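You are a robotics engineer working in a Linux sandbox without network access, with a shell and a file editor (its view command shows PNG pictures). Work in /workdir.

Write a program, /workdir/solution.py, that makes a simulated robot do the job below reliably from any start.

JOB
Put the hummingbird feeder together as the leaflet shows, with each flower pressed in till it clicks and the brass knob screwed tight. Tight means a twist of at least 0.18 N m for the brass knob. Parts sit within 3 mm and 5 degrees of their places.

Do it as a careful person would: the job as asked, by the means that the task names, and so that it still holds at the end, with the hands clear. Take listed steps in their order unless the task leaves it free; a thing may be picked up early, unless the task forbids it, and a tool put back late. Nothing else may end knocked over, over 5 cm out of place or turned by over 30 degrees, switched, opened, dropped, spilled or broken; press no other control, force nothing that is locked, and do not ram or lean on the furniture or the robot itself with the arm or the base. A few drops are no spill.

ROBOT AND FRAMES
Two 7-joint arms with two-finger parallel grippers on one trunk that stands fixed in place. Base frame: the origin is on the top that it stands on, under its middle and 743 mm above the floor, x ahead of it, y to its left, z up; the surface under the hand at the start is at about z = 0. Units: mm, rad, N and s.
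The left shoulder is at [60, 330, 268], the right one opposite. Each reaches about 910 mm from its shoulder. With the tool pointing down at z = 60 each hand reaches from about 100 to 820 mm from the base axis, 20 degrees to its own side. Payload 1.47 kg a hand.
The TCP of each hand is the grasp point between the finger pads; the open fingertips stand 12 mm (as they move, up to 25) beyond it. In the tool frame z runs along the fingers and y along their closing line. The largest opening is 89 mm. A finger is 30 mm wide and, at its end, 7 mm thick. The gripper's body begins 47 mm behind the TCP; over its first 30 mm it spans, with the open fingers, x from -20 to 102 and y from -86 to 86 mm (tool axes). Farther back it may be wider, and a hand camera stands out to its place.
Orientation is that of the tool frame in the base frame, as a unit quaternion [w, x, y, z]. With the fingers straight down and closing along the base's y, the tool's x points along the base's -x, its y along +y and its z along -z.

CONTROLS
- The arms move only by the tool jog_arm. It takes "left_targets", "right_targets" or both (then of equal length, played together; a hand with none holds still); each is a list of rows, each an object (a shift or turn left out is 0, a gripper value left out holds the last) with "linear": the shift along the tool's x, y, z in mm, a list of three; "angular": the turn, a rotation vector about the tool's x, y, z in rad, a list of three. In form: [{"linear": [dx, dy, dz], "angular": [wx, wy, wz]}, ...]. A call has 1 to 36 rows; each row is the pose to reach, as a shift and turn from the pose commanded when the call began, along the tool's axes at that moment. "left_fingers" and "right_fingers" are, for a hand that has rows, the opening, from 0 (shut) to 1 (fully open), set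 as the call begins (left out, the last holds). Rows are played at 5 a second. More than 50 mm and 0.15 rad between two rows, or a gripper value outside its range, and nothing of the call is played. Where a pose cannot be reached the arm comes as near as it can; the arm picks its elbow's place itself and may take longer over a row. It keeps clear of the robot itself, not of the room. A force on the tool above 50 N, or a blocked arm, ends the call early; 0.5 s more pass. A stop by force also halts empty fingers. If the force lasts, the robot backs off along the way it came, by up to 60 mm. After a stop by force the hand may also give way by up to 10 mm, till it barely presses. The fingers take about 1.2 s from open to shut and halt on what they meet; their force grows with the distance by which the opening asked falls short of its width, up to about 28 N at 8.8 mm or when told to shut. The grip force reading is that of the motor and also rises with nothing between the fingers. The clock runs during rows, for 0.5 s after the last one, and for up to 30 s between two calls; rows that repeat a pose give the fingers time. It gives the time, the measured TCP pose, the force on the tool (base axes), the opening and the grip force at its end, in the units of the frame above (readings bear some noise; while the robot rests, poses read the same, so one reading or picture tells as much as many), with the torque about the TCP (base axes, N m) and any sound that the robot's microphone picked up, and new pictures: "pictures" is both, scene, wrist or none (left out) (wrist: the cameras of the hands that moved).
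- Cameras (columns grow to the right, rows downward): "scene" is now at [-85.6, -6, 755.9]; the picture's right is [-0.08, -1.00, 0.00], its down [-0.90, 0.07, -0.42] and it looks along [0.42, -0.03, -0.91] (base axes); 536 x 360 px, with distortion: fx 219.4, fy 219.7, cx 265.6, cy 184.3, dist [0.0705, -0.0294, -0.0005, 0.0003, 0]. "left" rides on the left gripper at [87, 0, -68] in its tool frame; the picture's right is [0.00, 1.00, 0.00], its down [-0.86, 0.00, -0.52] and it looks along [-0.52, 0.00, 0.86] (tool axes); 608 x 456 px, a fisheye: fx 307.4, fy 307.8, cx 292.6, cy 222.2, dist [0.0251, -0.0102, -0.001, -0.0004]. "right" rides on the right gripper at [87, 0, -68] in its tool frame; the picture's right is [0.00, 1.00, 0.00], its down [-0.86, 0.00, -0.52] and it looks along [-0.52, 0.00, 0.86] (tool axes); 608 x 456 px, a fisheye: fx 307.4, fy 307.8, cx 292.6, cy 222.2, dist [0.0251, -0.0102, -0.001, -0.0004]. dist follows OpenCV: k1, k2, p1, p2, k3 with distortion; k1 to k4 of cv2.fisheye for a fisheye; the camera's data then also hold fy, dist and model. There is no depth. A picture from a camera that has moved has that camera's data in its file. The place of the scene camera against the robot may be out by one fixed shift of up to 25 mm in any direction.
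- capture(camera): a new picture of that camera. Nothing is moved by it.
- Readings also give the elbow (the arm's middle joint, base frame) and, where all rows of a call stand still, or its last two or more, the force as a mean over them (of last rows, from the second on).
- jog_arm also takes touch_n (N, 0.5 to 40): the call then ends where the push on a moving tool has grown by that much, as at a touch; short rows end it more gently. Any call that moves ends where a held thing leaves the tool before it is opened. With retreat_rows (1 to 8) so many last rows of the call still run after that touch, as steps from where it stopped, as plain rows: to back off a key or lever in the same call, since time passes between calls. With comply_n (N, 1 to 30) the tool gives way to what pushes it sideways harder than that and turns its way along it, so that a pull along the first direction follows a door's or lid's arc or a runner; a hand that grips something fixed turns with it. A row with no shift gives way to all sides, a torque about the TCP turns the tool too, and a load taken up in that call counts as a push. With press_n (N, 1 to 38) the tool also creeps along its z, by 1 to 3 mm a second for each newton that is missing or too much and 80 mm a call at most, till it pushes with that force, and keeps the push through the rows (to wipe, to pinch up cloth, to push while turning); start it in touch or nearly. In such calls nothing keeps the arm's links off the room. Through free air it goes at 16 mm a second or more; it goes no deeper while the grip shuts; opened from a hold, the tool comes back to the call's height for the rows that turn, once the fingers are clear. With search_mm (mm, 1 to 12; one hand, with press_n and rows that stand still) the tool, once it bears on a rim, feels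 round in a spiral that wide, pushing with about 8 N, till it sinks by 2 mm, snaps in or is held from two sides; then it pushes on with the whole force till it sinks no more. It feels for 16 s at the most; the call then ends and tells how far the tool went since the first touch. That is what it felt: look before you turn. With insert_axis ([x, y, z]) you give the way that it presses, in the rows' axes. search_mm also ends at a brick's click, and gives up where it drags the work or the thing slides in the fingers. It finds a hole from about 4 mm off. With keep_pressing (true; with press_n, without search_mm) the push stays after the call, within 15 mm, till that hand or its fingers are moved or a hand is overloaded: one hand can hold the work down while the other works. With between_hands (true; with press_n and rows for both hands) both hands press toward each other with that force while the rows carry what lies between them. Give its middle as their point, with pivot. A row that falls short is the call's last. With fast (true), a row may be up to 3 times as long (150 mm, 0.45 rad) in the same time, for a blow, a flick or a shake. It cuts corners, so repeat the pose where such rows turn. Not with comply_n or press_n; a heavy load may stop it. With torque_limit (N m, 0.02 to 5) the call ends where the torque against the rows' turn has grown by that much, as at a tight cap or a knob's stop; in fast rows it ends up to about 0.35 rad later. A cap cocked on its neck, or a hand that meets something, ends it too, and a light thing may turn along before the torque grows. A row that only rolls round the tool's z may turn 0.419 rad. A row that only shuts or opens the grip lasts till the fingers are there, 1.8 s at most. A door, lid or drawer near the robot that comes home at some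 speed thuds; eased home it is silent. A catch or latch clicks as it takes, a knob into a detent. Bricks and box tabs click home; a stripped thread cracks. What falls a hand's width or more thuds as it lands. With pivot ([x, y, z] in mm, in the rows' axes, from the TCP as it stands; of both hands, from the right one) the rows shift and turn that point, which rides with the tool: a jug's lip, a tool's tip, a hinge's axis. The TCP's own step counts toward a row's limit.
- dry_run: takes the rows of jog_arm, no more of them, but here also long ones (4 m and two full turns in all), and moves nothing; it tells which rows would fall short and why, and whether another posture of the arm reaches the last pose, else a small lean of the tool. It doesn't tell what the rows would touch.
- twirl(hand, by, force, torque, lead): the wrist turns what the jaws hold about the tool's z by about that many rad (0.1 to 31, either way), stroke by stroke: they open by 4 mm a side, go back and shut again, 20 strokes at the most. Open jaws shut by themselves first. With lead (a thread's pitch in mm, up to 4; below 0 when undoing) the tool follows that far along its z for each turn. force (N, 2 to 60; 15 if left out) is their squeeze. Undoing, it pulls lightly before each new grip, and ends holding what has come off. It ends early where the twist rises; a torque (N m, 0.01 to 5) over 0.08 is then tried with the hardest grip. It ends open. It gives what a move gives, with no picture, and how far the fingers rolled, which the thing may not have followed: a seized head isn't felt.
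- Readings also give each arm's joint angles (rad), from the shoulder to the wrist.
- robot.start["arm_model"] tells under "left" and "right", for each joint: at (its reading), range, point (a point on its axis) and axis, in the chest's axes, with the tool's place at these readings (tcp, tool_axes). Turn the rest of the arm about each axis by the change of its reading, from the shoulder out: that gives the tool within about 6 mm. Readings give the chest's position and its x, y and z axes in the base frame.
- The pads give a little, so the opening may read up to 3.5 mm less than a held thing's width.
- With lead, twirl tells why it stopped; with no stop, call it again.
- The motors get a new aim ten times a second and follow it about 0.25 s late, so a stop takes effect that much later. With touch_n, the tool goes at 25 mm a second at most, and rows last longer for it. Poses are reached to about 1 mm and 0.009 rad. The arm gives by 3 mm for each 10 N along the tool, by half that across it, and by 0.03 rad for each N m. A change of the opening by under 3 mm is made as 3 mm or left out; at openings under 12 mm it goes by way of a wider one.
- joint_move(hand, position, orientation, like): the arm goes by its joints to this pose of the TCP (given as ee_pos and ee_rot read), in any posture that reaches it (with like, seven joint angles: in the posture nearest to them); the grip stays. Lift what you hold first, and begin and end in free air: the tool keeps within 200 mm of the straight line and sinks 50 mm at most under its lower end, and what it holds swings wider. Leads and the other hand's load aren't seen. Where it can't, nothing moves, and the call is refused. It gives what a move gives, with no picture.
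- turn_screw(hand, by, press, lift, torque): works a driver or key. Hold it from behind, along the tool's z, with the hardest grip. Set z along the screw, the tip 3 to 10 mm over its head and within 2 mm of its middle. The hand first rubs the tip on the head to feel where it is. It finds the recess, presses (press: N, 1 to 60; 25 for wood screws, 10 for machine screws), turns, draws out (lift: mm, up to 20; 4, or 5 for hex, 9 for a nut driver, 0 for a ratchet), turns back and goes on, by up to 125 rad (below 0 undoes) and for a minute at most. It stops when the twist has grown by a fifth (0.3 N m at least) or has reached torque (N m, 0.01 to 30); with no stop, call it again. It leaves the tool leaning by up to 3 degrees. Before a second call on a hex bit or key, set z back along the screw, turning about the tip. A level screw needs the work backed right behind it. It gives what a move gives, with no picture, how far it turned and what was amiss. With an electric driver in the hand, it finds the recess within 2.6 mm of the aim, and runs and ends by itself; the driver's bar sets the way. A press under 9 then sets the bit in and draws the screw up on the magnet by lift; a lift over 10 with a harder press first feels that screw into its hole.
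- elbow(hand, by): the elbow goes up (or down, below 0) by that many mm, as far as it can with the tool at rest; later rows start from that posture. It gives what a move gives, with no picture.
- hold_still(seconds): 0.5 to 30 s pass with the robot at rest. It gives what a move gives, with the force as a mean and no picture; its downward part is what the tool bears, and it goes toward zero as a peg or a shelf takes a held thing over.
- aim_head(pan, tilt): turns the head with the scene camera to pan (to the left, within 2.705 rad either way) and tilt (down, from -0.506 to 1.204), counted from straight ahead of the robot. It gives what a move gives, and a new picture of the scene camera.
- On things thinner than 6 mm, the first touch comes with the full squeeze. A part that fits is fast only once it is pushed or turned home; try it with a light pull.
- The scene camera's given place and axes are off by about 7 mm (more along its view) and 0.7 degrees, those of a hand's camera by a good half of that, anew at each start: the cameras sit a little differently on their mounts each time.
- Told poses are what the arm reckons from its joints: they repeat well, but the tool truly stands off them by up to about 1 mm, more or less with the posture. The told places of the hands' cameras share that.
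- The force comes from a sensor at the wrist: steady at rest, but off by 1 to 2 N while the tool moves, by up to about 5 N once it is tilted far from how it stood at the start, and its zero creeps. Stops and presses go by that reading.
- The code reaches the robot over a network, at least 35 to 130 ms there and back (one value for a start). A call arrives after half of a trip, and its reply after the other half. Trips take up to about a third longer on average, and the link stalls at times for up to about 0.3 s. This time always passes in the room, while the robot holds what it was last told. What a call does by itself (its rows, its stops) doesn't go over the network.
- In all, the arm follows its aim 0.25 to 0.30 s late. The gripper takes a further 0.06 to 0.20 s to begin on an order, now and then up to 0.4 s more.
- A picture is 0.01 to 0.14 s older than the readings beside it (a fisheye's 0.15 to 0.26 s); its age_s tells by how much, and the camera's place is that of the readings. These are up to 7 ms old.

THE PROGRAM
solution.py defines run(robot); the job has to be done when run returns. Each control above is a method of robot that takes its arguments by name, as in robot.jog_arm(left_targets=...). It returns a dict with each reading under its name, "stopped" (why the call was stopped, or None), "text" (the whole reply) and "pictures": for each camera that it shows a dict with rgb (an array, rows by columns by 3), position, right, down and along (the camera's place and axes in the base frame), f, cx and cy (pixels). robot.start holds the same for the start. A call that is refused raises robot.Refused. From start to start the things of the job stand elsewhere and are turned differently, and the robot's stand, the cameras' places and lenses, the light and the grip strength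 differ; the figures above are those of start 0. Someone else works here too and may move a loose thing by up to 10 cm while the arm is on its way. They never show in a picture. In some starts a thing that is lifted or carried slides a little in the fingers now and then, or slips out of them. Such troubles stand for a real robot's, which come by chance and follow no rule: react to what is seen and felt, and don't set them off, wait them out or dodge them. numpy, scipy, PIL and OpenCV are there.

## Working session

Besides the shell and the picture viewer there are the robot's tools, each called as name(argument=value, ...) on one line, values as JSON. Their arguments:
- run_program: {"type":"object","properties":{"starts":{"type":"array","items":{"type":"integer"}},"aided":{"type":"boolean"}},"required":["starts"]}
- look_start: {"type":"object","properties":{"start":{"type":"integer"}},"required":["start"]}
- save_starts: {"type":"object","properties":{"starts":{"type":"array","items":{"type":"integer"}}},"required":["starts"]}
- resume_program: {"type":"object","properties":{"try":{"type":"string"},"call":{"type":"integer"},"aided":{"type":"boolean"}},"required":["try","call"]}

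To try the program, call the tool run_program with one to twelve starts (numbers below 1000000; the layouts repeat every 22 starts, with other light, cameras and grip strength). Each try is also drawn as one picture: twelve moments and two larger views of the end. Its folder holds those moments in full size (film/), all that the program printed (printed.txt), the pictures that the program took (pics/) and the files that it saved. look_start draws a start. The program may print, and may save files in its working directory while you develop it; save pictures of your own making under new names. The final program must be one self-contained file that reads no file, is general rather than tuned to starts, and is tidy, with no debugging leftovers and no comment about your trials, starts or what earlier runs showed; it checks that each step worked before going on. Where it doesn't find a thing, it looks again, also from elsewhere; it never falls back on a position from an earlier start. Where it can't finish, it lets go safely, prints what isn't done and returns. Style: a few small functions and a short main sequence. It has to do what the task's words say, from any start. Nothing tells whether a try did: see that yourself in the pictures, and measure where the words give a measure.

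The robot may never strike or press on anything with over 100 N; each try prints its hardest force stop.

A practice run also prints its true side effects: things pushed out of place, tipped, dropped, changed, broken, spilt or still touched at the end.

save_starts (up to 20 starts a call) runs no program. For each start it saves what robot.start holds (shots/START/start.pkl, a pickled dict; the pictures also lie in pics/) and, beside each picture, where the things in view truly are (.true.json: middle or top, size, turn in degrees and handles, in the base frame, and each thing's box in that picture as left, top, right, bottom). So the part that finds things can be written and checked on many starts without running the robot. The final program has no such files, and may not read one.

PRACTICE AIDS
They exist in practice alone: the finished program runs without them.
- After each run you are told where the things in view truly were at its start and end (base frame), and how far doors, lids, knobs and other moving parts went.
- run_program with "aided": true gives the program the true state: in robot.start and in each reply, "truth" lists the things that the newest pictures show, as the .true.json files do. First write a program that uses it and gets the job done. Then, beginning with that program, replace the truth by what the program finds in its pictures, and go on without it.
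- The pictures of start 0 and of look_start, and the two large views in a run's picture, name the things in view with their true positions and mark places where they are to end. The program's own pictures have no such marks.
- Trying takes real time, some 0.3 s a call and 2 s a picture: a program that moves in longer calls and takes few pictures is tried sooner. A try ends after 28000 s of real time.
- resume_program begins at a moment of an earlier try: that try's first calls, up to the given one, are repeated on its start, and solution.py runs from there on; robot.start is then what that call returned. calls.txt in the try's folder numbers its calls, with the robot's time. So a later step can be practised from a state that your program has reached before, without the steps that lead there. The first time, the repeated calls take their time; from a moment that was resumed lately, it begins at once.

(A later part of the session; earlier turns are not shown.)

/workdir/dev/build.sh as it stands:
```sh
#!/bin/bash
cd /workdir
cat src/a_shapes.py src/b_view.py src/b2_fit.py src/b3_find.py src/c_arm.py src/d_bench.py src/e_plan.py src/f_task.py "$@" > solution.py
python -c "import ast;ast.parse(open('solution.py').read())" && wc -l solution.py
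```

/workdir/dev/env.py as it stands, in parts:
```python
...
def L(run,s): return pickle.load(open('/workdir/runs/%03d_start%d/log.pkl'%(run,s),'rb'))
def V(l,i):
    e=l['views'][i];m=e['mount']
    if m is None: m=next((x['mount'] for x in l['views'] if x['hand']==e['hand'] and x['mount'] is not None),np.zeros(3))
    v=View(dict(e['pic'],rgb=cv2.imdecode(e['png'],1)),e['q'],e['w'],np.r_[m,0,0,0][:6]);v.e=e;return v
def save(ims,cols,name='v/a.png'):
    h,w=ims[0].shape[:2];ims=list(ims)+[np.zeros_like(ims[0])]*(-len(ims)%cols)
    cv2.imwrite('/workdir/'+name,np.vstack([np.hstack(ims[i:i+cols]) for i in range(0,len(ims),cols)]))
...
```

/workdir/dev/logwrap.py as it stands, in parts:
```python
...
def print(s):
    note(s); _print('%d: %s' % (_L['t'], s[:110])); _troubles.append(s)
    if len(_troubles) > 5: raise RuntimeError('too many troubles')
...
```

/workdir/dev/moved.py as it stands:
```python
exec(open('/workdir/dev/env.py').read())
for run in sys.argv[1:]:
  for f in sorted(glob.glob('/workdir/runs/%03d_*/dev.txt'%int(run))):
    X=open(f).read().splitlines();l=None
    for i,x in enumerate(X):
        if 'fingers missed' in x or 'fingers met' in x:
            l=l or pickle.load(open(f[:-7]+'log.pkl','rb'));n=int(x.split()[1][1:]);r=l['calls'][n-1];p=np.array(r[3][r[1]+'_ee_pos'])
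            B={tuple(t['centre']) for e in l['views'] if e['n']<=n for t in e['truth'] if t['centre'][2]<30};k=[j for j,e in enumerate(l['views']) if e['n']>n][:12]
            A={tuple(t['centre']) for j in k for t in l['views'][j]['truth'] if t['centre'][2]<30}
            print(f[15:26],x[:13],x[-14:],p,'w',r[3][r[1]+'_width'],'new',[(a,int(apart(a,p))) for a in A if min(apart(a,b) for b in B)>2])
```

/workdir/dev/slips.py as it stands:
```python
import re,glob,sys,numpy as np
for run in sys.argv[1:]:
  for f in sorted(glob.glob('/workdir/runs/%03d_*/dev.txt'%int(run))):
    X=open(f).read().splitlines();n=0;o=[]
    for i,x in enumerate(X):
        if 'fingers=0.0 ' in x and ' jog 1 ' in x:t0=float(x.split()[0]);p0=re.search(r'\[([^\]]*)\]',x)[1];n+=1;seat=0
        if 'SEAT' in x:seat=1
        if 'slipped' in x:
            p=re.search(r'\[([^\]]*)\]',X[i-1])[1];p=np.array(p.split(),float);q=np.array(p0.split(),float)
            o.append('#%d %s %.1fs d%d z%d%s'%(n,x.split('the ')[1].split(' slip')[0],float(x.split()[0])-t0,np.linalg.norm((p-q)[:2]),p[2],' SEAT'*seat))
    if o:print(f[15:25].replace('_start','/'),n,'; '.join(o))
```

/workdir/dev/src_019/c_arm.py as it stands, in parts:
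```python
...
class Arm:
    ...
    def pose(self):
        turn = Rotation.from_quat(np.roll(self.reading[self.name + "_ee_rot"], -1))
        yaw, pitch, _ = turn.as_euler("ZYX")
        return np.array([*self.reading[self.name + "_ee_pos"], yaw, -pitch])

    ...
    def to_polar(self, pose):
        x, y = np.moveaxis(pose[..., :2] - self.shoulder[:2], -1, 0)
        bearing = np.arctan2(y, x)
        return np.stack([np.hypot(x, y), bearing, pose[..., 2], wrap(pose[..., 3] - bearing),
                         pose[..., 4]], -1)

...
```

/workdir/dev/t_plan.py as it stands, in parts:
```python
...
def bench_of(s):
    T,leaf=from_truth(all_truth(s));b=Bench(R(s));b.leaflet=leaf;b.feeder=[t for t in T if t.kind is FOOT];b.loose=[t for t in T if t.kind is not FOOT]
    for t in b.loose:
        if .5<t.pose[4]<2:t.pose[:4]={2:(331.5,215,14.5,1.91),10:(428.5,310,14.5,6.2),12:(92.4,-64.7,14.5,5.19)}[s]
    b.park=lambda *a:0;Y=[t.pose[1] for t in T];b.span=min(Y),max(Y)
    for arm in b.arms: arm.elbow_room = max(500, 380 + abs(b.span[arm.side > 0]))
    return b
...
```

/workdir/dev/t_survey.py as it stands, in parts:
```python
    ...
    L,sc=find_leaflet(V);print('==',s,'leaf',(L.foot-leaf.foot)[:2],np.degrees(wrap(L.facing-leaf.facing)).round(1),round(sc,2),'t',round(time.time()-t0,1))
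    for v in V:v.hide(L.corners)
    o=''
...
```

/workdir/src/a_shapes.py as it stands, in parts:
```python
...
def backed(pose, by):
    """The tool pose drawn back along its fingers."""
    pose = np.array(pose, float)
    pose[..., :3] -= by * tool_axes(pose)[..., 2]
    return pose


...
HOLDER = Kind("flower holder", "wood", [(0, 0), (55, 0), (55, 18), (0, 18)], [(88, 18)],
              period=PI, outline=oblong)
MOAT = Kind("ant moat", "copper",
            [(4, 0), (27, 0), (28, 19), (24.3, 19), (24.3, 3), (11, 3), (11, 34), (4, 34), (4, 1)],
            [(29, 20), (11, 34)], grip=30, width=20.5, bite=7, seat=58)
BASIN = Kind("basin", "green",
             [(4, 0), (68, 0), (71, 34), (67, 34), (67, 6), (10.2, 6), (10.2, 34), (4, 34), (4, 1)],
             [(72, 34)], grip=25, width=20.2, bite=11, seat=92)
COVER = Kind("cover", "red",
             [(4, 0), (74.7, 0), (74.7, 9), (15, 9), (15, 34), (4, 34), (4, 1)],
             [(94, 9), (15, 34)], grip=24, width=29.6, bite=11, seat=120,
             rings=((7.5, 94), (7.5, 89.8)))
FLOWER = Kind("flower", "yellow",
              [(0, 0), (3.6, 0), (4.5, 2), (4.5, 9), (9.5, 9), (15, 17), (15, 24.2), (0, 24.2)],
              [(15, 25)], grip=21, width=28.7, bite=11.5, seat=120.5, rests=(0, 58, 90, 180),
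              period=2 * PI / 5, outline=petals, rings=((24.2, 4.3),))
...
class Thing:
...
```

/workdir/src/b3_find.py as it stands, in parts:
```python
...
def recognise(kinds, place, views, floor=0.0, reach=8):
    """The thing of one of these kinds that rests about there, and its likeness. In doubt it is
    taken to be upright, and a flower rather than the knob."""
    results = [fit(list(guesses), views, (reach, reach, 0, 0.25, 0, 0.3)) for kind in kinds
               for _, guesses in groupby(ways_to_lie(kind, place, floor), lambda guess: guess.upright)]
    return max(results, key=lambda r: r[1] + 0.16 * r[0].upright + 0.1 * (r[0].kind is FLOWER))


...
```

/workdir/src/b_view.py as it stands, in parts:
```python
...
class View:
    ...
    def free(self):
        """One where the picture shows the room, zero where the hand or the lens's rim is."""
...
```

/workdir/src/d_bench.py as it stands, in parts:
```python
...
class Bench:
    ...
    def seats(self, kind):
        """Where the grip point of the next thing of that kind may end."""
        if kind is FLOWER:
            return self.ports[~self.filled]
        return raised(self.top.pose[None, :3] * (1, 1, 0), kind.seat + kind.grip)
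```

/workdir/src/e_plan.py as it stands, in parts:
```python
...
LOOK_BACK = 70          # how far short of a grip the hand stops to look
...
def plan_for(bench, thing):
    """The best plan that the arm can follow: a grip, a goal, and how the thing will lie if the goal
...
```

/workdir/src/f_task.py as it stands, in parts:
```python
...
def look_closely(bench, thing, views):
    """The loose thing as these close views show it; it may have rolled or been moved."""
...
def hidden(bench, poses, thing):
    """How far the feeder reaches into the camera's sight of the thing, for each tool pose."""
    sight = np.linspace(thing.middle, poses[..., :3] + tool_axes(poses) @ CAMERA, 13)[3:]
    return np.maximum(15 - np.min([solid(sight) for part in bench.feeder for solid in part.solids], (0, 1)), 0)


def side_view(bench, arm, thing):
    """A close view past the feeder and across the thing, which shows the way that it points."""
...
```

```bash
cd /workdir; cat dev/t_drop.py; cat dev/t_plan.py | head -70; cat dev/truth.py
```

```text
exec(open('/workdir/dev/t_plan.py').read().split("if __name__")[0])
out=[]
for s in map(int,sys.argv[2:]):
    rng=np.random.default_rng(s);b=bench_of(s)
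    if not b.feeder or not b.leaflet: continue
    b.loose=[t for t in b.loose if t.kind not in (MOAT,BASIN,COVER)]
    for k in (MOAT,BASIN,COVER): b.feeder.append(Thing(k,np.array([*b.seats(k)[0],0,0,0])))
    F=sorted((t for t in b.loose if t.kind is FLOWER),key=lambda t:apart(t.pose,b.top.pose))
    for f in F:
        b.loose.remove(f)
        for n in range(3):
            for _ in range(100):
                p=f.pose[:2]+rng.uniform(0,.7)*(b.top.pose[:2]-f.pose[:2])+rng.normal(0,60,2)
                if p[0]>20 and min(S(np.array([[*p,5.]]))[0] for S in b.solids()+[post(a.shoulder,66,0,300) for a in b.arms])>16:break
            tl=np.radians(rng.choice([58,58,180]))
            t=Thing(FLOWER,np.array([*p,FLOWER.rest_height(tl),rng.uniform(0,6.28)*(tl<3),tl,0]));b.loose.append(t)
            t0=time.time();P=plan_for(b,t) if b.walls(t.pose)>80 else None;b.loose.remove(t)
            q=np.array([[*p,5.]])
            d=dict(s=s,pose=t.pose,res='none' if not P else 'rough' if P[0].rough else 'relay' if P[2] else 'direct',feeder=apart(p,b.top.pose),leaf=b.leaflet.solid(q)[0],mast=min(S(q)[0] for S in MAST),sh=min(apart(p,a.shoulder) for a in b.arms),wall=b.walls(t.pose),near=min(S(q)[0] for x in b.loose for S in x.solids),t=time.time()-t0)
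            out.append(d)
        b.feeder.append(Thing(FLOWER,np.append(b.seats(FLOWER)[0],(0,0,0))))
    pickle.dump(out,open('/tmp/drop%s.pkl'%sys.argv[1],'wb'))
exec(open('/workdir/dev/env.py').read())
def all_truth(s):
    T={}
    for f in glob.glob(f'shots/{s}/pics/*.true.json'):
        j=json.load(open(f));j=j['things'] if isinstance(j,dict) else j
        for t in j:T[str(t['centre'])]=t
    if s in STARTS: T={str(t['centre']):t for e in log(s)['log'][:10] for t in e['truth']}
    return list(T.values())
class R:
    def __init__(s,n): s.start=pickle.load(open(f'shots/{n}/start.pkl','rb'))
    def dry_run(s,**k): return dict(text='')
def bench_of(s):
    T,leaf=from_truth(all_truth(s));b=Bench(R(s));b.leaflet=leaf;b.feeder=[t for t in T if t.kind is FOOT];b.loose=[t for t in T if t.kind is not FOOT]
    for t in b.loose:
        if .5<t.pose[4]<2:t.pose[:4]={2:(331.5,215,14.5,1.91),10:(428.5,310,14.5,6.2),12:(92.4,-64.7,14.5,5.19)}[s]
    b.park=lambda *a:0;Y=[t.pose[1] for t in T];b.span=min(Y),max(Y)
    for arm in b.arms: arm.elbow_room = max(500, 380 + abs(b.span[arm.side > 0]))
    return b
if __name__=='__main__':
  for s in map(int,sys.argv[1:]):
    b=bench_of(s);o='';t0=time.time()
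    if not b.feeder: print(s,'no foot');continue
    for k in STEPS:
        c=[t for t in b.loose if t.kind is k]
        if not c:
            o+='[no %s] '%k.name
            if k in(MOAT,BASIN,COVER):b.feeder.append(Thing(k,np.array([*b.seats(k)[0],0,0,0])))
            continue
        t=min(c,key=lambda t:(not t.upright,apart(t.pose,b.top.pose)))
        for n in range(4):
            try:g,goal,laid=plan_for(b,t)
            except TypeError as e:o+='!!FAIL %s %s'%(k.name,t.pose[:2]);b.loose.remove(t);break
            P=g.arm.to_polar(g.pose);Q=g.arm.to_polar(goal);b.loose.remove(t);D=direct_plans(b,t,[t])
            if laid or abs(P[4])>.3 or g.cost>25 or not t.upright: o+='\n   %s%.0f@%d,%d %s r%d y%.1f l%.2f c%.0f/%.0f %s -> r%d y%.1f l%.2f %s '%(k.name,np.degrees(t.pose[4]),*t.pose[:2],g.arm.name[0],P[0],P[3],P[4],g.cost,D[0][0] if D else -1,g.offset[::2].round(),Q[0],Q[3],Q[4],'RELAY %s'%laid.pose[:2] if laid else '')
            else:o+='%s%.0f '%(g.arm.name[0],D[0][0])
            if laid:b.loose.append(laid);t=laid
            else:b.feeder.append(Thing(k,np.array([*(goal[:3]+tool_axes(goal)@g.offset),0,0,0])));break
    print(s,'%.0fs'%(time.time()-t0),o)
NAMES={'feeder foot':FOOT,'ant moat':MOAT,'nectar basin':BASIN,'feeder cover':COVER,'feeder flower':FLOWER,'brass knob':KNOB,'flower holder':HOLDER}
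def from_truth(ts):
    things=[];leaf=None
    for t in ts:
        if t['name']=='leaflet':
            f=np.radians(t['yaw']-90); leaf=Leaflet(np.array([*t['centre'][:2],0])+96.5*level(f),f)
        elif t['name'] in NAMES:
            k=NAMES[t['name']];tl=np.radians(t['tilt'])
            things.append(Thing(k,np.array([*t['centre'][:2],k.rest_height(tl),0,tl,np.radians(t['yaw'])])))
    return things,leaf
```

```bash
cd /workdir; export OMP_NUM_THREADS=1; sed -i 's/L.corners/L.surface/' dev/t_survey.py; cat > /tmp/t54.py <<'EOF'
exec(open('/workdir/dev/t_plan.py').read().split("if __name__")[0])
l=L(19,54);b=bench_of(10)
b.loose=[t for t in b.loose if t.kind is HOLDER]
b.feeder[0].pose[:2]=264.5,-60.5
for k in (MOAT,BASIN,COVER): b.feeder.append(Thing(k,np.array([*b.seats(k)[0],0,0,0])))
t=Thing(FLOWER,np.array([335.74,39.33,14.84,0.01,1.01,0.71]));b.loose.append(t)
t2=Thing(FLOWER,np.array([430.26,309.26,14.84,-.13,1.01,0]));b.loose.append(t2)
vs=[V(l,42),V(l,43)]
print([float(hidden(b,v.tool,t)) for v in vs])
s=look_closely(b,t,vs);print(s.pose, recognise([FLOWER],t.pose,vs)[1])
save([np.uint8(bgr(v)*(0.5+0.5*v.free[...,None])) for v in vs],2)
b.travel=lambda a,p,o:print('side',a.to_polar(p),hidden(b,p,t),p[3]-t.pose[3]);b.arms[0].look=lambda:0
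side_view(b,b.arms[0],t)
for x in (t,t2):
    g,goal,laid=plan_for(b,x);print(g.arm.name,g.arm.to_polar(g.pose),hidden(b,backed(g.pose,LOOK_BACK),x),laid)
EOF
python /tmp/t54.py
```

```text
[18.539337605797, 0.0]
[337.68  39.59  14.85   5.91   1.01   0.85] 0.5663103331939486
side [400.65  -0.81 109.84   2.08   0.  ] 0.0 1.2566370614359172
left [407.41  -0.79  30.58   0.8   -0.45] 0.0 None
left [380.68  -0.06  29.21  -0.07  -0.25] 0.0 None
```

View /workdir/v/a.png

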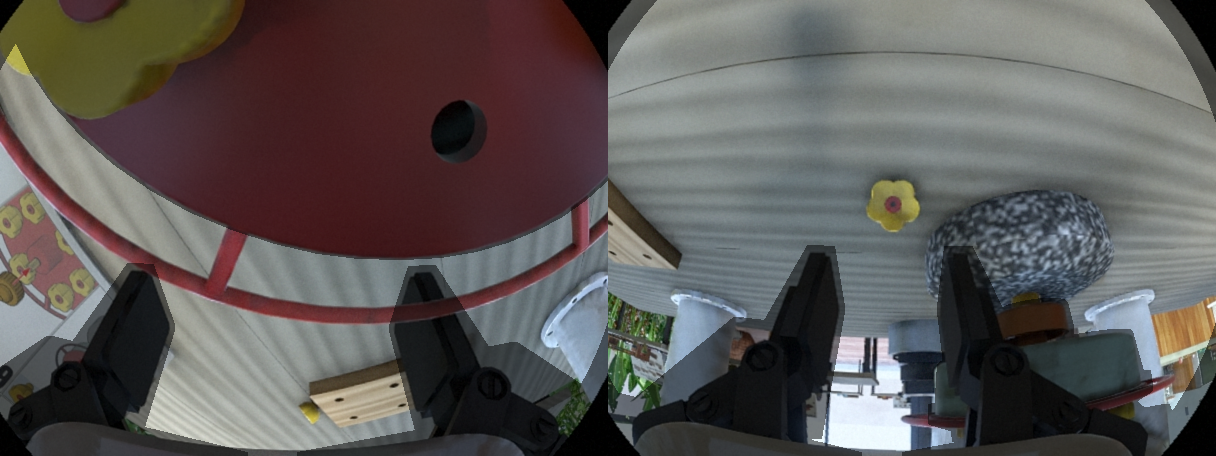

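```bash
cd /workdir; cp -r src dev/src_020; dev/build.sh dev/logwrap.py
```

```text
1494 solution.py
```

run_program(starts=[54,65,55,58,100,103,105,108,112,114,115,119], aided=true)

```text
start 54: the program ran to its end; ended at 720 s after 389 calls; force stops 0; side effects: none; picture: runs/020_start54/film.png
truly, at the start (base frame, mm): feeder foot middle [265.0, -60.0, 84.0], turned -93.0 degrees; ant moat middle [434.0, 146.0, 17.0], turned 21.0 degrees; nectar basin middle [300.0, 125.0, 17.0], turned -89.0 degrees; feeder cover middle [367.0, -317.0, 17.0], turned 82.0 degrees; feeder flower middle [423.0, 310.0, 10.0], turned 142.0 degrees; feeder flower middle [383.0, 425.0, 13.0], turned -54.0 degrees; feeder flower middle [533.0, 223.0, 13.0], turned 8.0 degrees; feeder flower middle [86.0, -56.0, 13.0], turned 55.0 degrees; feeder flower middle [501.0, 340.0, 13.0], turned 54.0 degrees; feeder flower middle [221.0, 409.0, 13.0], turned -16.0 degrees; brass knob middle [465.0, -478.0, 13.0], turned -133.0 degrees; flower holder middle [320.0, 315.0, 9.0], turned -90.0 degrees; leaflet middle [599.0, -56.0, 133.0], turned -93.0 degrees
truly, at the end (base frame, mm): feeder foot middle [265.0, -60.0, 84.0], turned -93.0 degrees; nectar basin middle [265.0, -60.0, 109.0], turned -111.0 degrees; feeder cover middle [265.0, -60.0, 137.0], turned 130.0 degrees; feeder flower middle [282.0, -13.0, 134.0], turned 94.0 degrees; feeder flower middle [248.0, -107.0, 134.0], turned -155.0 degrees; feeder flower middle [297.0, -98.0, 134.0], turned -39.0 degrees; feeder flower middle [233.0, -22.0, 134.0], turned 41.0 degrees; feeder flower middle [216.0, -69.0, 134.0], turned -91.0 degrees; feeder flower middle [314.0, -51.0, 134.0], turned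 -98.0 degrees; brass knob middle [265.0, -60.0, 166.0], turned -87.0 degrees; flower holder middle [320.0, 315.0, 9.0], turned -90.0 degrees
720: Done.
real 1758 s

start 65: the program ran to its end; ended at 958 s after 521 calls; force stops 0; side effects: none; picture: runs/020_start65/film.png
truly, at the start (base frame, mm): feeder foot middle [601.0, -146.0, 84.0], turned -176.0 degrees; ant moat middle [494.0, -1.0, 17.0], turned 0.0 degrees; nectar basin middle [398.0, -143.0, 17.0], turned -98.0 degrees; feeder cover middle [847.0, -50.0, 17.0], turned 86.0 degrees; feeder flower middle [84.0, -70.0, 13.0], turned -88.0 degrees; feeder flower middle [382.0, 170.0, 13.0], turned -166.0 degrees; feeder flower middle [515.0, 67.0, 13.0], turned -125.0 degrees; feeder flower middle [170.0, 213.0, 13.0], turned 65.0 degrees; feeder flower middle [135.0, -86.0, 13.0], turned 19.0 degrees; feeder flower middle [404.0, 94.0, 13.0], turned -120.0 degrees; brass knob middle [828.0, 90.0, 13.0], turned -29.0 degrees; leaflet middle [648.0, 276.0, 133.0], turned 1.0 degrees; flower holder middle [235.0, -30.0, 9.0], turned 0.0 degrees
truly, at the end (base frame, mm): feeder foot middle [601.0, -146.0, 84.0], turned -176.0 degrees; ant moat middle [601.0, -146.0, 75.0], turned -6.0 degrees; nectar basin middle [601.0, -146.0, 109.0], turned -106.0 degrees; feeder cover middle [601.0, -146.0, 137.0], turned 99.0 degrees; feeder flower middle [554.0, -128.0, 134.0], turned -39.0 degrees; feeder flower middle [609.0, -195.0, 134.0], turned 55.0 degrees; feeder flower middle [562.0, -177.0, 134.0], turned -151.0 degrees; feeder flower middle [639.0, -114.0, 134.0], turned 4.0 degrees; feeder flower middle [648.0, -163.0, 134.0], turned 2.0 degrees; feeder flower middle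 [593.0, -96.0, 134.0], turned -88.0 degrees; brass knob middle [601.0, -146.0, 166.0], turned -112.0 degrees; leaflet middle [648.0, 276.0, 133.0], turned 1.0 degrees
347: A step failed: the fingers missed the flower.
958: Done.
real 2170 s

start 55: the program ran to its end; ended at 1029 s after 592 calls; force stops 0; side effects: none; picture: runs/020_start55/film.png
truly, at the start (base frame, mm): feeder foot middle [257.0, -308.0, 84.0], turned 82.0 degrees; ant moat middle [465.0, -165.0, 17.0], turned -70.0 degrees; nectar basin middle [186.0, -118.0, 17.0], turned 75.0 degrees; feeder cover middle [341.0, -526.0, 17.0], turned 177.0 degrees; feeder flower middle [517.0, 166.0, 13.0], turned -93.0 degrees; feeder flower middle [179.0, 93.0, 13.0], turned 20.0 degrees; feeder flower middle [310.0, 223.0, 13.0], turned 141.0 degrees; feeder flower middle [478.0, -366.0, 13.0], turned -49.0 degrees; feeder flower middle [190.0, 29.0, 13.0], turned 39.0 degrees; feeder flower middle [456.0, 21.0, 13.0], turned -175.0 degrees; brass knob middle [198.0, -508.0, 13.0], turned 119.0 degrees; leaflet middle [641.0, -339.0, 133.0], turned -91.0 degrees; flower holder middle [323.0, 74.0, 9.0], turned -88.0 degrees
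truly, at the end (base frame, mm): feeder foot middle [257.0, -308.0, 84.0], turned 82.0 degrees; nectar basin middle [257.0, -309.0, 109.0], turned 30.0 degrees; feeder cover middle [257.0, -308.0, 137.0], turned -139.0 degrees; feeder flower middle [219.0, -341.0, 134.0], turned -120.0 degrees; feeder flower middle [210.0, -292.0, 134.0], turned -32.0 degrees; feeder flower middle [248.0, -259.0, 134.0], turned 92.0 degrees; feeder flower middle [304.0, -325.0, 134.0], turned -6.0 degrees; feeder flower middle [295.0, -276.0, 134.0], turned 63.0 degrees; feeder flower middle [266.0, -358.0, 134.0], turned -120.0 degrees; brass knob middle [257.0, -308.0, 166.0], turned 148.0 degrees; flower holder middle [323.0, 74.0, 9.0], turned -88.0 degrees
298: A step failed: the fingers missed the flower.
1028: Done.
real 2290 s

start 58: the program ran to its end; ended at 1002 s after 586 calls; force stops 0; side effects: none; picture: runs/020_start58/film.png
truly, at the start (base frame, mm): feeder foot middle [232.0, 273.0, 84.0], turned 175.0 degrees; ant moat middle [428.0, 235.0, 17.0], turned -45.0 degrees; nectar basin middle [304.0, 462.0, 17.0], turned -86.0 degrees; feeder cover middle [360.0, 36.0, 17.0], turned -50.0 degrees; feeder flower middle [281.0, 730.0, 13.0], turned -175.0 degrees; feeder flower middle [185.0, 707.0, 13.0], turned 162.0 degrees; feeder flower middle [481.0, 655.0, 13.0], turned 140.0 degrees; feeder flower middle [125.0, 617.0, 13.0], turned -18.0 degrees; feeder flower middle [380.0, 709.0, 13.0], turned -128.0 degrees; feeder flower middle [518.0, 496.0, 13.0], turned -7.0 degrees; brass knob middle [366.0, -167.0, 13.0], turned -9.0 degrees; leaflet middle [644.0, 248.0, 133.0], turned -89.0 degrees; flower holder middle [320.0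, 615.0, 9.0], turned -90.0 degrees
truly, at the end (base frame, mm): feeder foot middle [229.0, 274.0, 84.0], turned 174.0 degrees; ant moat middle [229.0, 274.0, 75.0], turned -41.0 degrees; nectar basin middle [229.0, 274.0, 109.0], turned -134.0 degrees; feeder cover middle [229.0, 274.0, 137.0], turned -30.0 degrees; feeder flower middle [273.0, 299.0, 134.0], turned 117.0 degrees; feeder flower middle [229.0, 324.0, 134.0], turned 28.0 degrees; feeder flower middle [186.0, 299.0, 134.0], turned 39.0 degrees; feeder flower middle [273.0, 249.0, 134.0], turned -134.0 degrees; feeder flower middle [230.0, 224.0, 134.0], turned 79.0 degrees; feeder flower middle [186.0, 249.0, 134.0], turned -26.0 degrees; brass knob middle [229.0, 274.0, 166.0], turned 1.0 degrees; flower holder middle [320.0, 615.0, 9.0], turned -90.0 degrees
167: A step failed: the basin slipped out of the fingers.
489: A step failed: the flower slipped out of the fingers.
736: A step failed: the brass knob slipped out of the fingers.
1001: Done.
real 2475 s

start 100: the program ran to its end; ended at 855 s after 473 calls; force stops 0; side effects: none; picture: runs/020_start100/film.png
truly, at the start (base frame, mm): feeder foot middle [548.0, -120.0, 84.0], turned 77.0 degrees; ant moat middle [621.0, 96.0, 17.0], turned -95.0 degrees; nectar basin middle [351.0, -91.0, 17.0], turned 179.0 degrees; feeder cover middle [796.0, -115.0, 17.0], turned 172.0 degrees; feeder flower middle [232.0, 270.0, 13.0], turned 138.0 degrees; feeder flower middle [343.0, 152.0, 13.0], turned 169.0 degrees; feeder flower middle [310.0, 34.0, 13.0], turned 121.0 degrees; feeder flower middle [320.0, 87.0, 13.0], turned 80.0 degrees; feeder flower middle [90.0, -58.0, 10.0], turned -94.0 degrees;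 feeder flower middle [156.0, -150.0, 13.0], turned -36.0 degrees; brass knob middle [574.0, 8.0, 13.0], turned 119.0 degrees; leaflet middle [621.0, 305.0, 133.0], turned -3.0 degrees; flower holder middle [143.0, 44.0, 9.0], turned 7.0 degrees
truly, at the end (base frame, mm): feeder foot middle [548.0, -120.0, 84.0], turned 76.0 degrees; nectar basin middle [548.0, -120.0, 109.0], turned 153.0 degrees; feeder cover middle [548.0, -120.0, 137.0], turned 171.0 degrees; feeder flower middle [530.0, -73.0, 134.0], turned 149.0 degrees; feeder flower middle [579.0, -81.0, 134.0], turned 146.0 degrees; feeder flower middle [498.0, -112.0, 134.0], turned 70.0 degrees; feeder flower middle [565.0, -166.0, 134.0], turned -29.0 degrees; feeder flower middle [597.0, -128.0, 134.0], turned -57.0 degrees; feeder flower middle [516.0, -158.0, 134.0], turned -87.0 degrees; brass knob middle [548.0, -120.0, 166.0], turned 85.0 degrees; leaflet middle [621.0, 305.0, 133.0], turned -3.0 degrees
854: Done.
real 2034 s

start 103: the program ran to its end; ended at 782 s after 451 calls; force stops 0; side effects: none; picture: runs/020_start103/film.png
truly, at the start (base frame, mm): feeder foot middle [352.0, -267.0, 84.0], turned -78.0 degrees; ant moat middle [359.0, -73.0, 17.0], turned -43.0 degrees; nectar basin middle [170.0, -60.0, 17.0], turned 135.0 degrees; feeder cover middle [382.0, -478.0, 17.0], turned -84.0 degrees; feeder flower middle [459.0, 100.0, 13.0], turned -72.0 degrees; feeder flower middle [382.0, 230.0, 13.0], turned 46.0 degrees; feeder flower middle [396.0, 3.0, 13.0], turned -20.0 degrees; feeder flower middle [532.0, 48.0, 13.0], turned 8.0 degrees; feeder flower middle [119.0, 140.0, 13.0], turned 35.0 degrees; feeder flower middle [303.0,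 217.0, 13.0], turned 142.0 degrees; brass knob middle [474.0, -637.0, 13.0], turned -121.0 degrees; flower holder middle [320.0, 115.0, 9.0], turned -90.0 degrees; leaflet middle [636.0, -221.0, 133.0], turned -92.0 degrees
truly, at the end (base frame, mm): feeder foot middle [352.0, -267.0, 84.0], turned -78.0 degrees; nectar basin middle [352.0, -267.0, 109.0], turned 76.0 degrees; feeder cover middle [352.0, -267.0, 137.0], turned -51.0 degrees; feeder flower middle [334.0, -314.0, 134.0], turned 31.0 degrees; flower holder middle [320.0, 115.0, 9.0], turned -90.0 degrees
782: Done.
real 1964 s

start 105: the program ran to its end; ended at 726 s after 413 calls; force stops 0; side effects: none; picture: runs/020_start105/film.png
truly, at the start (base frame, mm): feeder foot middle [234.0, -293.0, 84.0], turned 169.0 degrees; ant moat middle [368.0, -86.0, 17.0], turned -143.0 degrees; nectar basin middle [128.0, -101.0, 17.0], turned 92.0 degrees; feeder cover middle [259.0, -525.0, 17.0], turned 94.0 degrees; feeder flower middle [64.0, 54.0, 13.0], turned -170.0 degrees; feeder flower middle [434.0, 52.0, 13.0], turned -127.0 degrees; feeder flower middle [152.0, 133.0, 13.0], turned 35.0 degrees; feeder flower middle [377.0, 8.0, 13.0], turned 172.0 degrees; feeder flower middle [315.0, -162.0, 13.0], turned 29.0 degrees; feeder flower middle [442.0, 140.0, 13.0], turned -95.0 degrees; brass knob middle [109.0, -644.0, 13.0], turned 177.0 degrees; leaflet middle [566.0, -226.0, 133.0], turned -87.0 degrees; flower holder middle [270.0, 65.0, 9.0], turned -90.0 degrees
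truly, at the end (base frame, mm): feeder foot middle [234.0, -293.0, 84.0], turned 169.0 degrees; nectar basin middle [235.0, -293.0, 109.0], turned 30.0 degrees; feeder cover middle [235.0, -293.0, 137.0], turned 147.0 degrees; feeder flower middle [190.0, -316.0, 134.0], turned 139.0 degrees; feeder flower middle [277.0, -320.0, 134.0], turned 37.0 degrees; feeder flower middle [232.0, -343.0, 134.0], turned 116.0 degrees
726: Done.
real 1753 s

start 108: the program ran to its end; ended at 1041 s after 555 calls; force stops 0; side effects: none; picture: runs/020_start108/film.png
truly, at the start (base frame, mm): feeder foot middle [567.0, -26.0, 84.0], turned -74.0 degrees; ant moat middle [392.0, 118.0, 17.0], turned 133.0 degrees; nectar basin middle [369.0, -73.0, 17.0], turned -86.0 degrees; feeder cover middle [822.0, 60.0, 17.0], turned -27.0 degrees; feeder flower middle [132.0, 179.0, 13.0], turned -78.0 degrees; feeder flower middle [315.0, -179.0, 13.0], turned 2.0 degrees; feeder flower middle [64.0, -149.0, 13.0], turned -112.0 degrees; feeder flower middle [296.0, 148.0, 13.0], turned 26.0 degrees; feeder flower middle [315.0, 43.0, 13.0], turned -113.0 degrees; feeder flower middle [225.0, 171.0, 13.0], turned -25.0 degrees; brass knob middle [596.0, 138.0, 13.0], turned 140.0 degrees; leaflet middle [485.0, 366.0, 133.0], turned 12.0 degrees; flower holder middle [185.0, 20.0, 9.0], turned 0.0 degrees
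truly, at the end (base frame, mm): feeder foot middle [524.0, -97.0, 84.0], turned -73.0 degrees; nectar basin middle [524.0, -97.0, 109.0], turned -105.0 degrees; feeder cover middle [524.0, -97.0, 137.0], turned -59.0 degrees; feeder flower middle [498.0, -54.0, 134.0], turned 36.0 degrees; feeder flower middle [474.0, -98.0, 134.0], turned -8.0 degrees; feeder flower middle [500.0, -141.0, 134.0], turned -142.0 degrees; feeder flower middle [550.0, -140.0, 134.0], turned -89.0 degrees; feeder flower middle [548.0, -53.0, 134.0], turned -129.0 degrees; feeder flower middle [574.0, -96.0, 134.0], turned -79.0 degrees; brass knob middle [524.0, -97.0, 166.0], turned 98.0 degrees; leaflet middle [485.0, 366.0, 133.0], turned 12.0 degrees
125: A step failed: the feeder is not as it was.
1040: Done.
real 2507 s

start 112: the program ran to its end; ended at 776 s after 453 calls; force stops 0; side effects: none; picture: runs/020_start112/film.png
truly, at the start (base frame, mm): feeder foot middle [237.0, -232.0, 84.0], turned -84.0 degrees; ant moat middle [449.0, -157.0, 17.0], turned -167.0 degrees; nectar basin middle [302.0, -47.0, 17.0], turned -85.0 degrees; feeder cover middle [274.0, -485.0, 17.0], turned 89.0 degrees; feeder flower middle [457.0, -75.0, 13.0], turned -109.0 degrees; feeder flower middle [459.0, 4.0, 13.0], turned 44.0 degrees; feeder flower middle [333.0, 209.0, 10.0], turned -1.0 degrees; feeder flower middle [130.0, 114.0, 13.0], turned -29.0 degrees; feeder flower middle [407.0, -262.0, 13.0], turned 131.0 degrees; feeder flower middle [125.0, -20.0, 13.0], turned 127.0 degrees; brass knob middle [243.0, -664.0, 13.0], turned -13.0 degrees; leaflet middle [641.0, -244.0, 133.0], turned -92.0 degrees; flower holder middle [312.0, 137.0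, 9.0], turned -94.0 degrees
truly, at the end (base frame, mm): feeder foot middle [237.0, -232.0, 84.0], turned -84.0 degrees; nectar basin middle [237.0, -232.0, 109.0], turned -126.0 degrees; feeder cover middle [237.0, -232.0, 137.0], turned 151.0 degrees; feeder flower middle [194.0, -258.0, 134.0], turned -118.0 degrees; feeder flower middle [280.0, -206.0, 134.0], turned 2.0 degrees; feeder flower middle [193.0, -208.0, 134.0], turned 123.0 degrees; feeder flower middle [238.0, -282.0, 134.0], turned -171.0 degrees; feeder flower middle [236.0, -182.0, 134.0], turned 118.0 degrees; feeder flower middle [281.0, -256.0, 134.0], turned 87.0 degrees; brass knob middle [237.0, -232.0, 166.0], turned 55.0 degrees; flower holder middle [312.0, 137.0, 9.0], turned -94.0 degrees
775: Done.
real 1881 s

start 114: the program ran to its end; ended at 1372 s after 806 calls; force stops 0; side effects: none; picture: runs/020_start114/film.png
truly, at the start (base frame, mm): feeder foot middle [561.0, -96.0, 84.0], turned -84.0 degrees; ant moat middle [506.0, 91.0, 17.0], turned -24.0 degrees; nectar basin middle [346.0, -32.0, 17.0], turned 171.0 degrees; feeder cover middle [764.0, -15.0, 17.0], turned -7.0 degrees; feeder flower middle [289.0, -201.0, 13.0], turned 25.0 degrees; feeder flower middle [345.0, 289.0, 13.0], turned 129.0 degrees; feeder flower middle [105.0, -143.0, 13.0], turned -71.0 degrees; feeder flower middle [241.0, 178.0, 13.0], turned 128.0 degrees; feeder flower middle [82.0, -91.0, 13.0], turned -92.0 degrees; feeder flower middle [118.0, 168.0, 13.0], turned 28.0 degrees; brass knob middle [789.0, -161.0, 13.0], turned -127.0 degrees; leaflet middle [598.0, 283.0, 133.0], turned -1.0 degrees; flower holder middle [185.0, 20.0, 9.0], turned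 0.0 degrees
truly, at the end (base frame, mm): feeder foot middle [561.0, -96.0, 84.0], turned -84.0 degrees; ant moat middle [561.0, -96.0, 75.0], turned -44.0 degrees; nectar basin middle [561.0, -96.0, 109.0], turned 138.0 degrees; feeder cover middle [561.0, -96.0, 137.0], turned -26.0 degrees; feeder flower middle [520.0, -124.0, 134.0], turned 19.0 degrees; feeder flower middle [558.0, -46.0, 134.0], turned -174.0 degrees; feeder flower middle [606.0, -118.0, 134.0], turned -157.0 degrees; feeder flower middle [603.0, -68.0, 134.0], turned 77.0 degrees; feeder flower middle [516.0, -74.0, 134.0], turned -138.0 degrees; feeder flower middle [565.0, -146.0, 134.0], turned 169.0 degrees; brass knob middle [561.0, -96.0, 166.0], turned -63.0 degrees; leaflet middle [598.0, 283.0, 133.0], turned -1.0 degrees
283: A step failed: the fingers missed the flower.
476: A step failed: the flower did not go into its seat.
777: A step failed: the fingers missed the flower.
1095: A step failed: the brass knob slipped out of the fingers.
1372: Done.
real 3153 s

start 115: the program ran to its end; ended at 930 s after 534 calls; force stops 0; side effects: none; picture: runs/020_start115/film.png
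truly, at the start (base frame, mm): feeder foot middle [540.0, -53.0, 84.0], turned 81.0 degrees; ant moat middle [527.0, 104.0, 17.0], turned 127.0 degrees; nectar basin middle [348.0, 8.0, 17.0], turned -5.0 degrees; feeder cover middle [774.0, -157.0, 17.0], turned -175.0 degrees; feeder flower middle [208.0, 157.0, 13.0], turned 116.0 degrees; feeder flower middle [215.0, -142.0, 13.0], turned 157.0 degrees; feeder flower middle [322.0, -128.0, 13.0], turned -44.0 degrees; feeder flower middle [84.0, -153.0, 13.0], turned -16.0 degrees; feeder flower middle [422.0, -163.0, 13.0], turned 97.0 degrees; feeder flower middle [452.0, 122.0, 13.0], turned -45.0 degrees; brass knob middle [662.0, 32.0, 13.0], turned -177.0 degrees; leaflet middle [612.0, 312.0, 133.0], turned -4.0 degrees; flower holder middle [185.0, 20.0, 9.0], turned 0.0 degrees
truly, at the end (base frame, mm): feeder foot middle [540.0, -53.0, 84.0], turned 81.0 degrees; ant moat middle [540.0, -53.0, 75.0], turned 113.0 degrees; nectar basin middle [540.0, -53.0, 109.0], turned -19.0 degrees; feeder cover middle [540.0, -53.0, 137.0], turned -146.0 degrees; feeder flower middle [536.0, -3.0, 134.0], turned 106.0 degrees; feeder flower middle [498.0, -81.0, 134.0], turned 167.0 degrees; feeder flower middle [581.0, -25.0, 134.0], turned -44.0 degrees; feeder flower middle [584.0, -75.0, 134.0], turned 60.0 degrees; feeder flower middle [495.0, -31.0, 134.0], turned 150.0 degrees; feeder flower middle [543.0, -103.0, 134.0], turned -20.0 degrees; brass knob middle [540.0, -53.0, 166.0], turned -153.0 degrees; leaflet middle [612.0, 312.0, 133.0], turned -4.0 degrees
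193: A step failed: the fingers missed the cover.
648: A step failed: the brass knob slipped out of the fingers.
929: Done.
real 2247 s

start 119: the program ran to its end; ended at 836 s after 479 calls; force stops 0; side effects: none; picture: runs/020_start119/film.png
truly, at the start (base frame, mm): feeder foot middle [307.0, -252.0, 84.0], turned 174.0 degrees; ant moat middle [448.0, -304.0, 17.0], turned -111.0 degrees; nectar basin middle [286.0, -60.0, 17.0], turned -93.0 degrees; feeder cover middle [323.0, -458.0, 17.0], turned 91.0 degrees; feeder flower middle [546.0, 99.0, 13.0], turned -59.0 degrees; feeder flower middle [57.0, 99.0, 13.0], turned -68.0 degrees; feeder flower middle [128.0, 168.0, 13.0], turned -158.0 degrees; feeder flower middle [426.0, -81.0, 13.0], turned 83.0 degrees; feeder flower middle [309.0, 284.0, 13.0], turned 110.0 degrees; feeder flower middle [108.0, -220.0, 13.0], turned 48.0 degrees; brass knob middle [263.0, -679.0, 13.0], turned 20.0 degrees; leaflet middle [612.0, -327.0, 133.0], turned -93.0 degrees; flower holder middle [320.0, 115.0, 9.0], turned -90.0 degrees
truly, at the end (base frame, mm): feeder foot middle [307.0, -252.0, 84.0], turned 174.0 degrees; ant moat middle [307.0, -251.0, 75.0], turned -120.0 degrees; nectar basin middle [307.0, -251.0, 109.0], turned -128.0 degrees; feeder cover middle [307.0, -251.0, 137.0], turned 133.0 degrees; feeder flower middle [273.0, -215.0, 134.0], turned -104.0 degrees; feeder flower middle [322.0, -204.0, 134.0], turned -91.0 degrees; feeder flower middle [341.0, -288.0, 134.0], turned 111.0 degrees; feeder flower middle [292.0, -299.0, 134.0], turned 94.0 degrees; feeder flower middle [258.0, -262.0, 134.0], turned 86.0 degrees; feeder flower middle [356.0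, -240.0, 134.0], turned -2.0 degrees; brass knob middle [307.0, -252.0, 166.0], turned 73.0 degrees
451: A step failed: the fingers missed the flower.
835: Done.
real 1946 s
```

```bash
cd /workdir; W=200 dev/tr 20 114 "did not go" 1 42 2; export OMP_NUM_THREADS=1; python dev/slips.py 20 2>&1 | tail -12; python dev/moved.py 20 2>&1 | tail -20
```

```text
== 114
#239 r jm [769.7 -160.2 105.4] err 0.2 dq [-0.01 0.01 0.02 -0.01 -0.02 0. 0.01] w 41.1 
#241 fit flower [792.25 -159.38 21. -0.04 0. 0.8] 0.29 v [33] TRUE [523.0, -128.0, 134.0] tilt 0 yaw 24.0
#241 fit flower [794.12 -163.24 14.84 0.35 1.01 0.85] 0.30 v [33] TRUE [523.0, -128.0, 134.0] tilt 0 yaw 24.0
#241 fit brass knob [789.9 -159.98 9. 0.25 0. 0.06] 0.49 v [33] TRUE [789.0, -161.0, 13.0] tilt 0 yaw -127.0
#241 fit brass knob [789.27 -160.78 13.95 3.94 2.39 0.] 0.41 v [33] TRUE [789.0, -161.0, 13.0] tilt 0 yaw -127.0
#243 PLAN flower [297.59 144.35 21. 0.08 0. 0.65] right [530.52 1.11 34.55 0. 0.] off [0. 0. 13.55] -> [591.17 0.38 155.05 -0.5 0.] 
#244 r jm [711. -174.3 167.5] err 0.3 dq [-0.02 0. 0.02 -0. -0.01 0. 0.01] w 41.1 
#245 r jm [653.3 -188.3 230.5] err 0.5 dq [-0.03 0. 0.03 -0. -0.01 -0. 0.] w 41.1 
#246 r jm [296.8 144.7 230.] err 0.9 dq [-0.02 0. 0.02 0. -0.01 -0. 0.01] w 41.1 
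#247 r jm [297.5 144.1 104.4] err 0.3 dq [-0.03 0. 0.04 -0. -0.02 -0. 0.01] w 41.1 
#249 fit flower [293.03 152.81 21. 0.3 0. 0.89] 0.53 v [34] TRUE [284.0, 144.0, 10.0] tilt 58 yaw 94.0
#249 fit flower [289.98 148.94 14.84 0.43 1.01 0.65] 0.68 v [34] TRUE [284.0, 144.0, 10.0] tilt 58 yaw 94.0
#250 r 2 [293.2 152.7 84.6] w 41.1 
#251 r 13 touch_n=4 [292.6 152.2 34.7] w 41.1 
#252 r 1 fingers=0.0 [292.6 152.2 34.7] w 28.4 
#253 r 4 [292.6 152.5 102.1] w 28.4 
#253 TOOK flower off [0.81 0. 13.7]
#254 r jm [229.3 19.8 102.] err 0.7 dq [-0.04 0. 0.04 -0. 0. 0. -0.] w 28.4 
#255 r jm [190.2 -59.6 102.2] err 0.2 dq [-0.04 0. 0.04 -0. 0.02 -0. -0.02] w 28.4 
#256 r jm [280.2 -125.2 102.2] err 0.9 dq [-0.01 0.01 0.01 -0. 0.01 0. -0.01] w 28.4 
#257 r jm [331.6 -201.1 199.1] err 0.7 dq [0.01 0. -0. 0. -0. -0. 0.] w 28.4 
#258 r jm [338.4 -218.4 218.3] err 0.3 dq [0.02 0. -0.02 0. -0.01 -0. 0.01] w 28.4 
#259 r jm [423.6 -184.2 218.2] err 0.4 dq [0.02 0. -0.01 0. -0.01 -0. 0.] w 28.4 
#260 r jm [536.9 -138.6 218.] err 0.8 dq [0.01 0. -0.01 0. 0. -0. 0.] w 28.4 
#262 fit cover [562.03 -95.98 144. 0.15 0. 0.02] 0.52 v [35] TRUE [561.0, -96.0, 137.0] tilt 0 yaw -20.0
#262 SEAT goal [608.19 -113.07 155.2 -0.12 0.]
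#263 r 4 [608.3 -113.4 218.4] w 28.4 
#264 r 3 [609.4 -113.1 175.5] w 28.4 
#265 r 14 touch_n=3 [609.3 -112.8 164.3] w 28.4 STOP9 touch 
#266 r 2 press_n=10 search_mm=4 [609.1 -112.2 162.4] F [2.6 -0.6 7.2] w 27.5 went: [-0.7, 0.1, -1.5]
#267 r 12 touch_n=10 [607.2 -110.2 212.1] w 27.5 
#268 r jm [607.6 -110.7 229.2] err 1.0 dq [-0. 0.01 0. -0. -0.01 0. 0.] w 27.5 
#269 r jm [554.6 -132.6 229.7] err 0.5 dq [-0. 0.01 0.01 -0. -0. -0. 0.] w 27.5 
#270 r jm [537. -140.4 230.] err 0.3 dq [-0. 0.01 0.01 -0. -0. 0. -0.] w 27.5 
#271 r jm [536.5 -140.5 219.1] err 0.5 dq [-0. 0. 0.01 -0. -0.01 -0. -0.] w 27.5 
#273 fit cover [561.51 -96.07 144. 0.04 0. 0.31] 0.54 v [36] TRUE [561.0, -96.0, 137.0] tilt 0 yaw -16.0
#273 SEAT goal [608.87 -109.42 155.2 -0.12 0.]
#274 r 4 [609.7 -109.6 218.5] w 27.5 
#275 r 3 [608.5 -110.6 175.8] w 27.5 
#276 r 14 touch_n=3 [609.2 -109.8 162.6] w 27.5 STOP10 touch 
#277 r 2 press_n=10 search_mm=7 [612.8 -116.3 162.1] F [0.3 1.5 7.2] w 27.5 went: [3.2, -7.0, -0.5]
#278 r 12 touch_n=10 [611.4 -117.3 214.2] w 27.5 
#278 A step failed: the flower did not go into its seat.
#279 r jm [610.8 -117.5 229.4] err 0.9 dq [-0.01 0. 0.01 0. -0.01 -0. 0.01] w 27.5 
#280 r jm [293.4 151.5 229.8] err 1.1 dq [-0.03 0.01 0.04 -0. -0.01 0.01 0.] w 27.5 
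20/11 16 #15 brass knob 8.0s d177 z218
20/11 12 #11 brass knob 1.6s d0 z96
20/58 13 #2 basin 5.2s d179 z231; #8 flower 4.4s d265 z101; #12 brass knob 3.0s d89 z97
20_start114  283.0 #177 A ed the flower. [241.8 180.2  34.6] w 0.0 new [((284.0, 144.0, 10.0), 55)]
20_start114  777.0 #479 A ed the flower. [116.5 167.6  96.3] w 0.0 new []
20_start115  193.5 #123 A sed the cover. [ 774.3 -157.3   40.4] w 0.0 new [((841.0, -201.0, 17.0), 79)]
20_start119  451.6 #294 A ed the flower. [129.6 168.8 103. ] w 0.0 new []
20_start55/  298.6 #184 A ed the flower. [190.9  29.   34.9] w 0.0 new [((225.0, -14.0, 10.0), 54)]
20_start65/  347.6 #207 A ed the flower. [382.1 170.2  34.4] w 0.0 new [((384.0, 262.0, 13.0), 91)]
```

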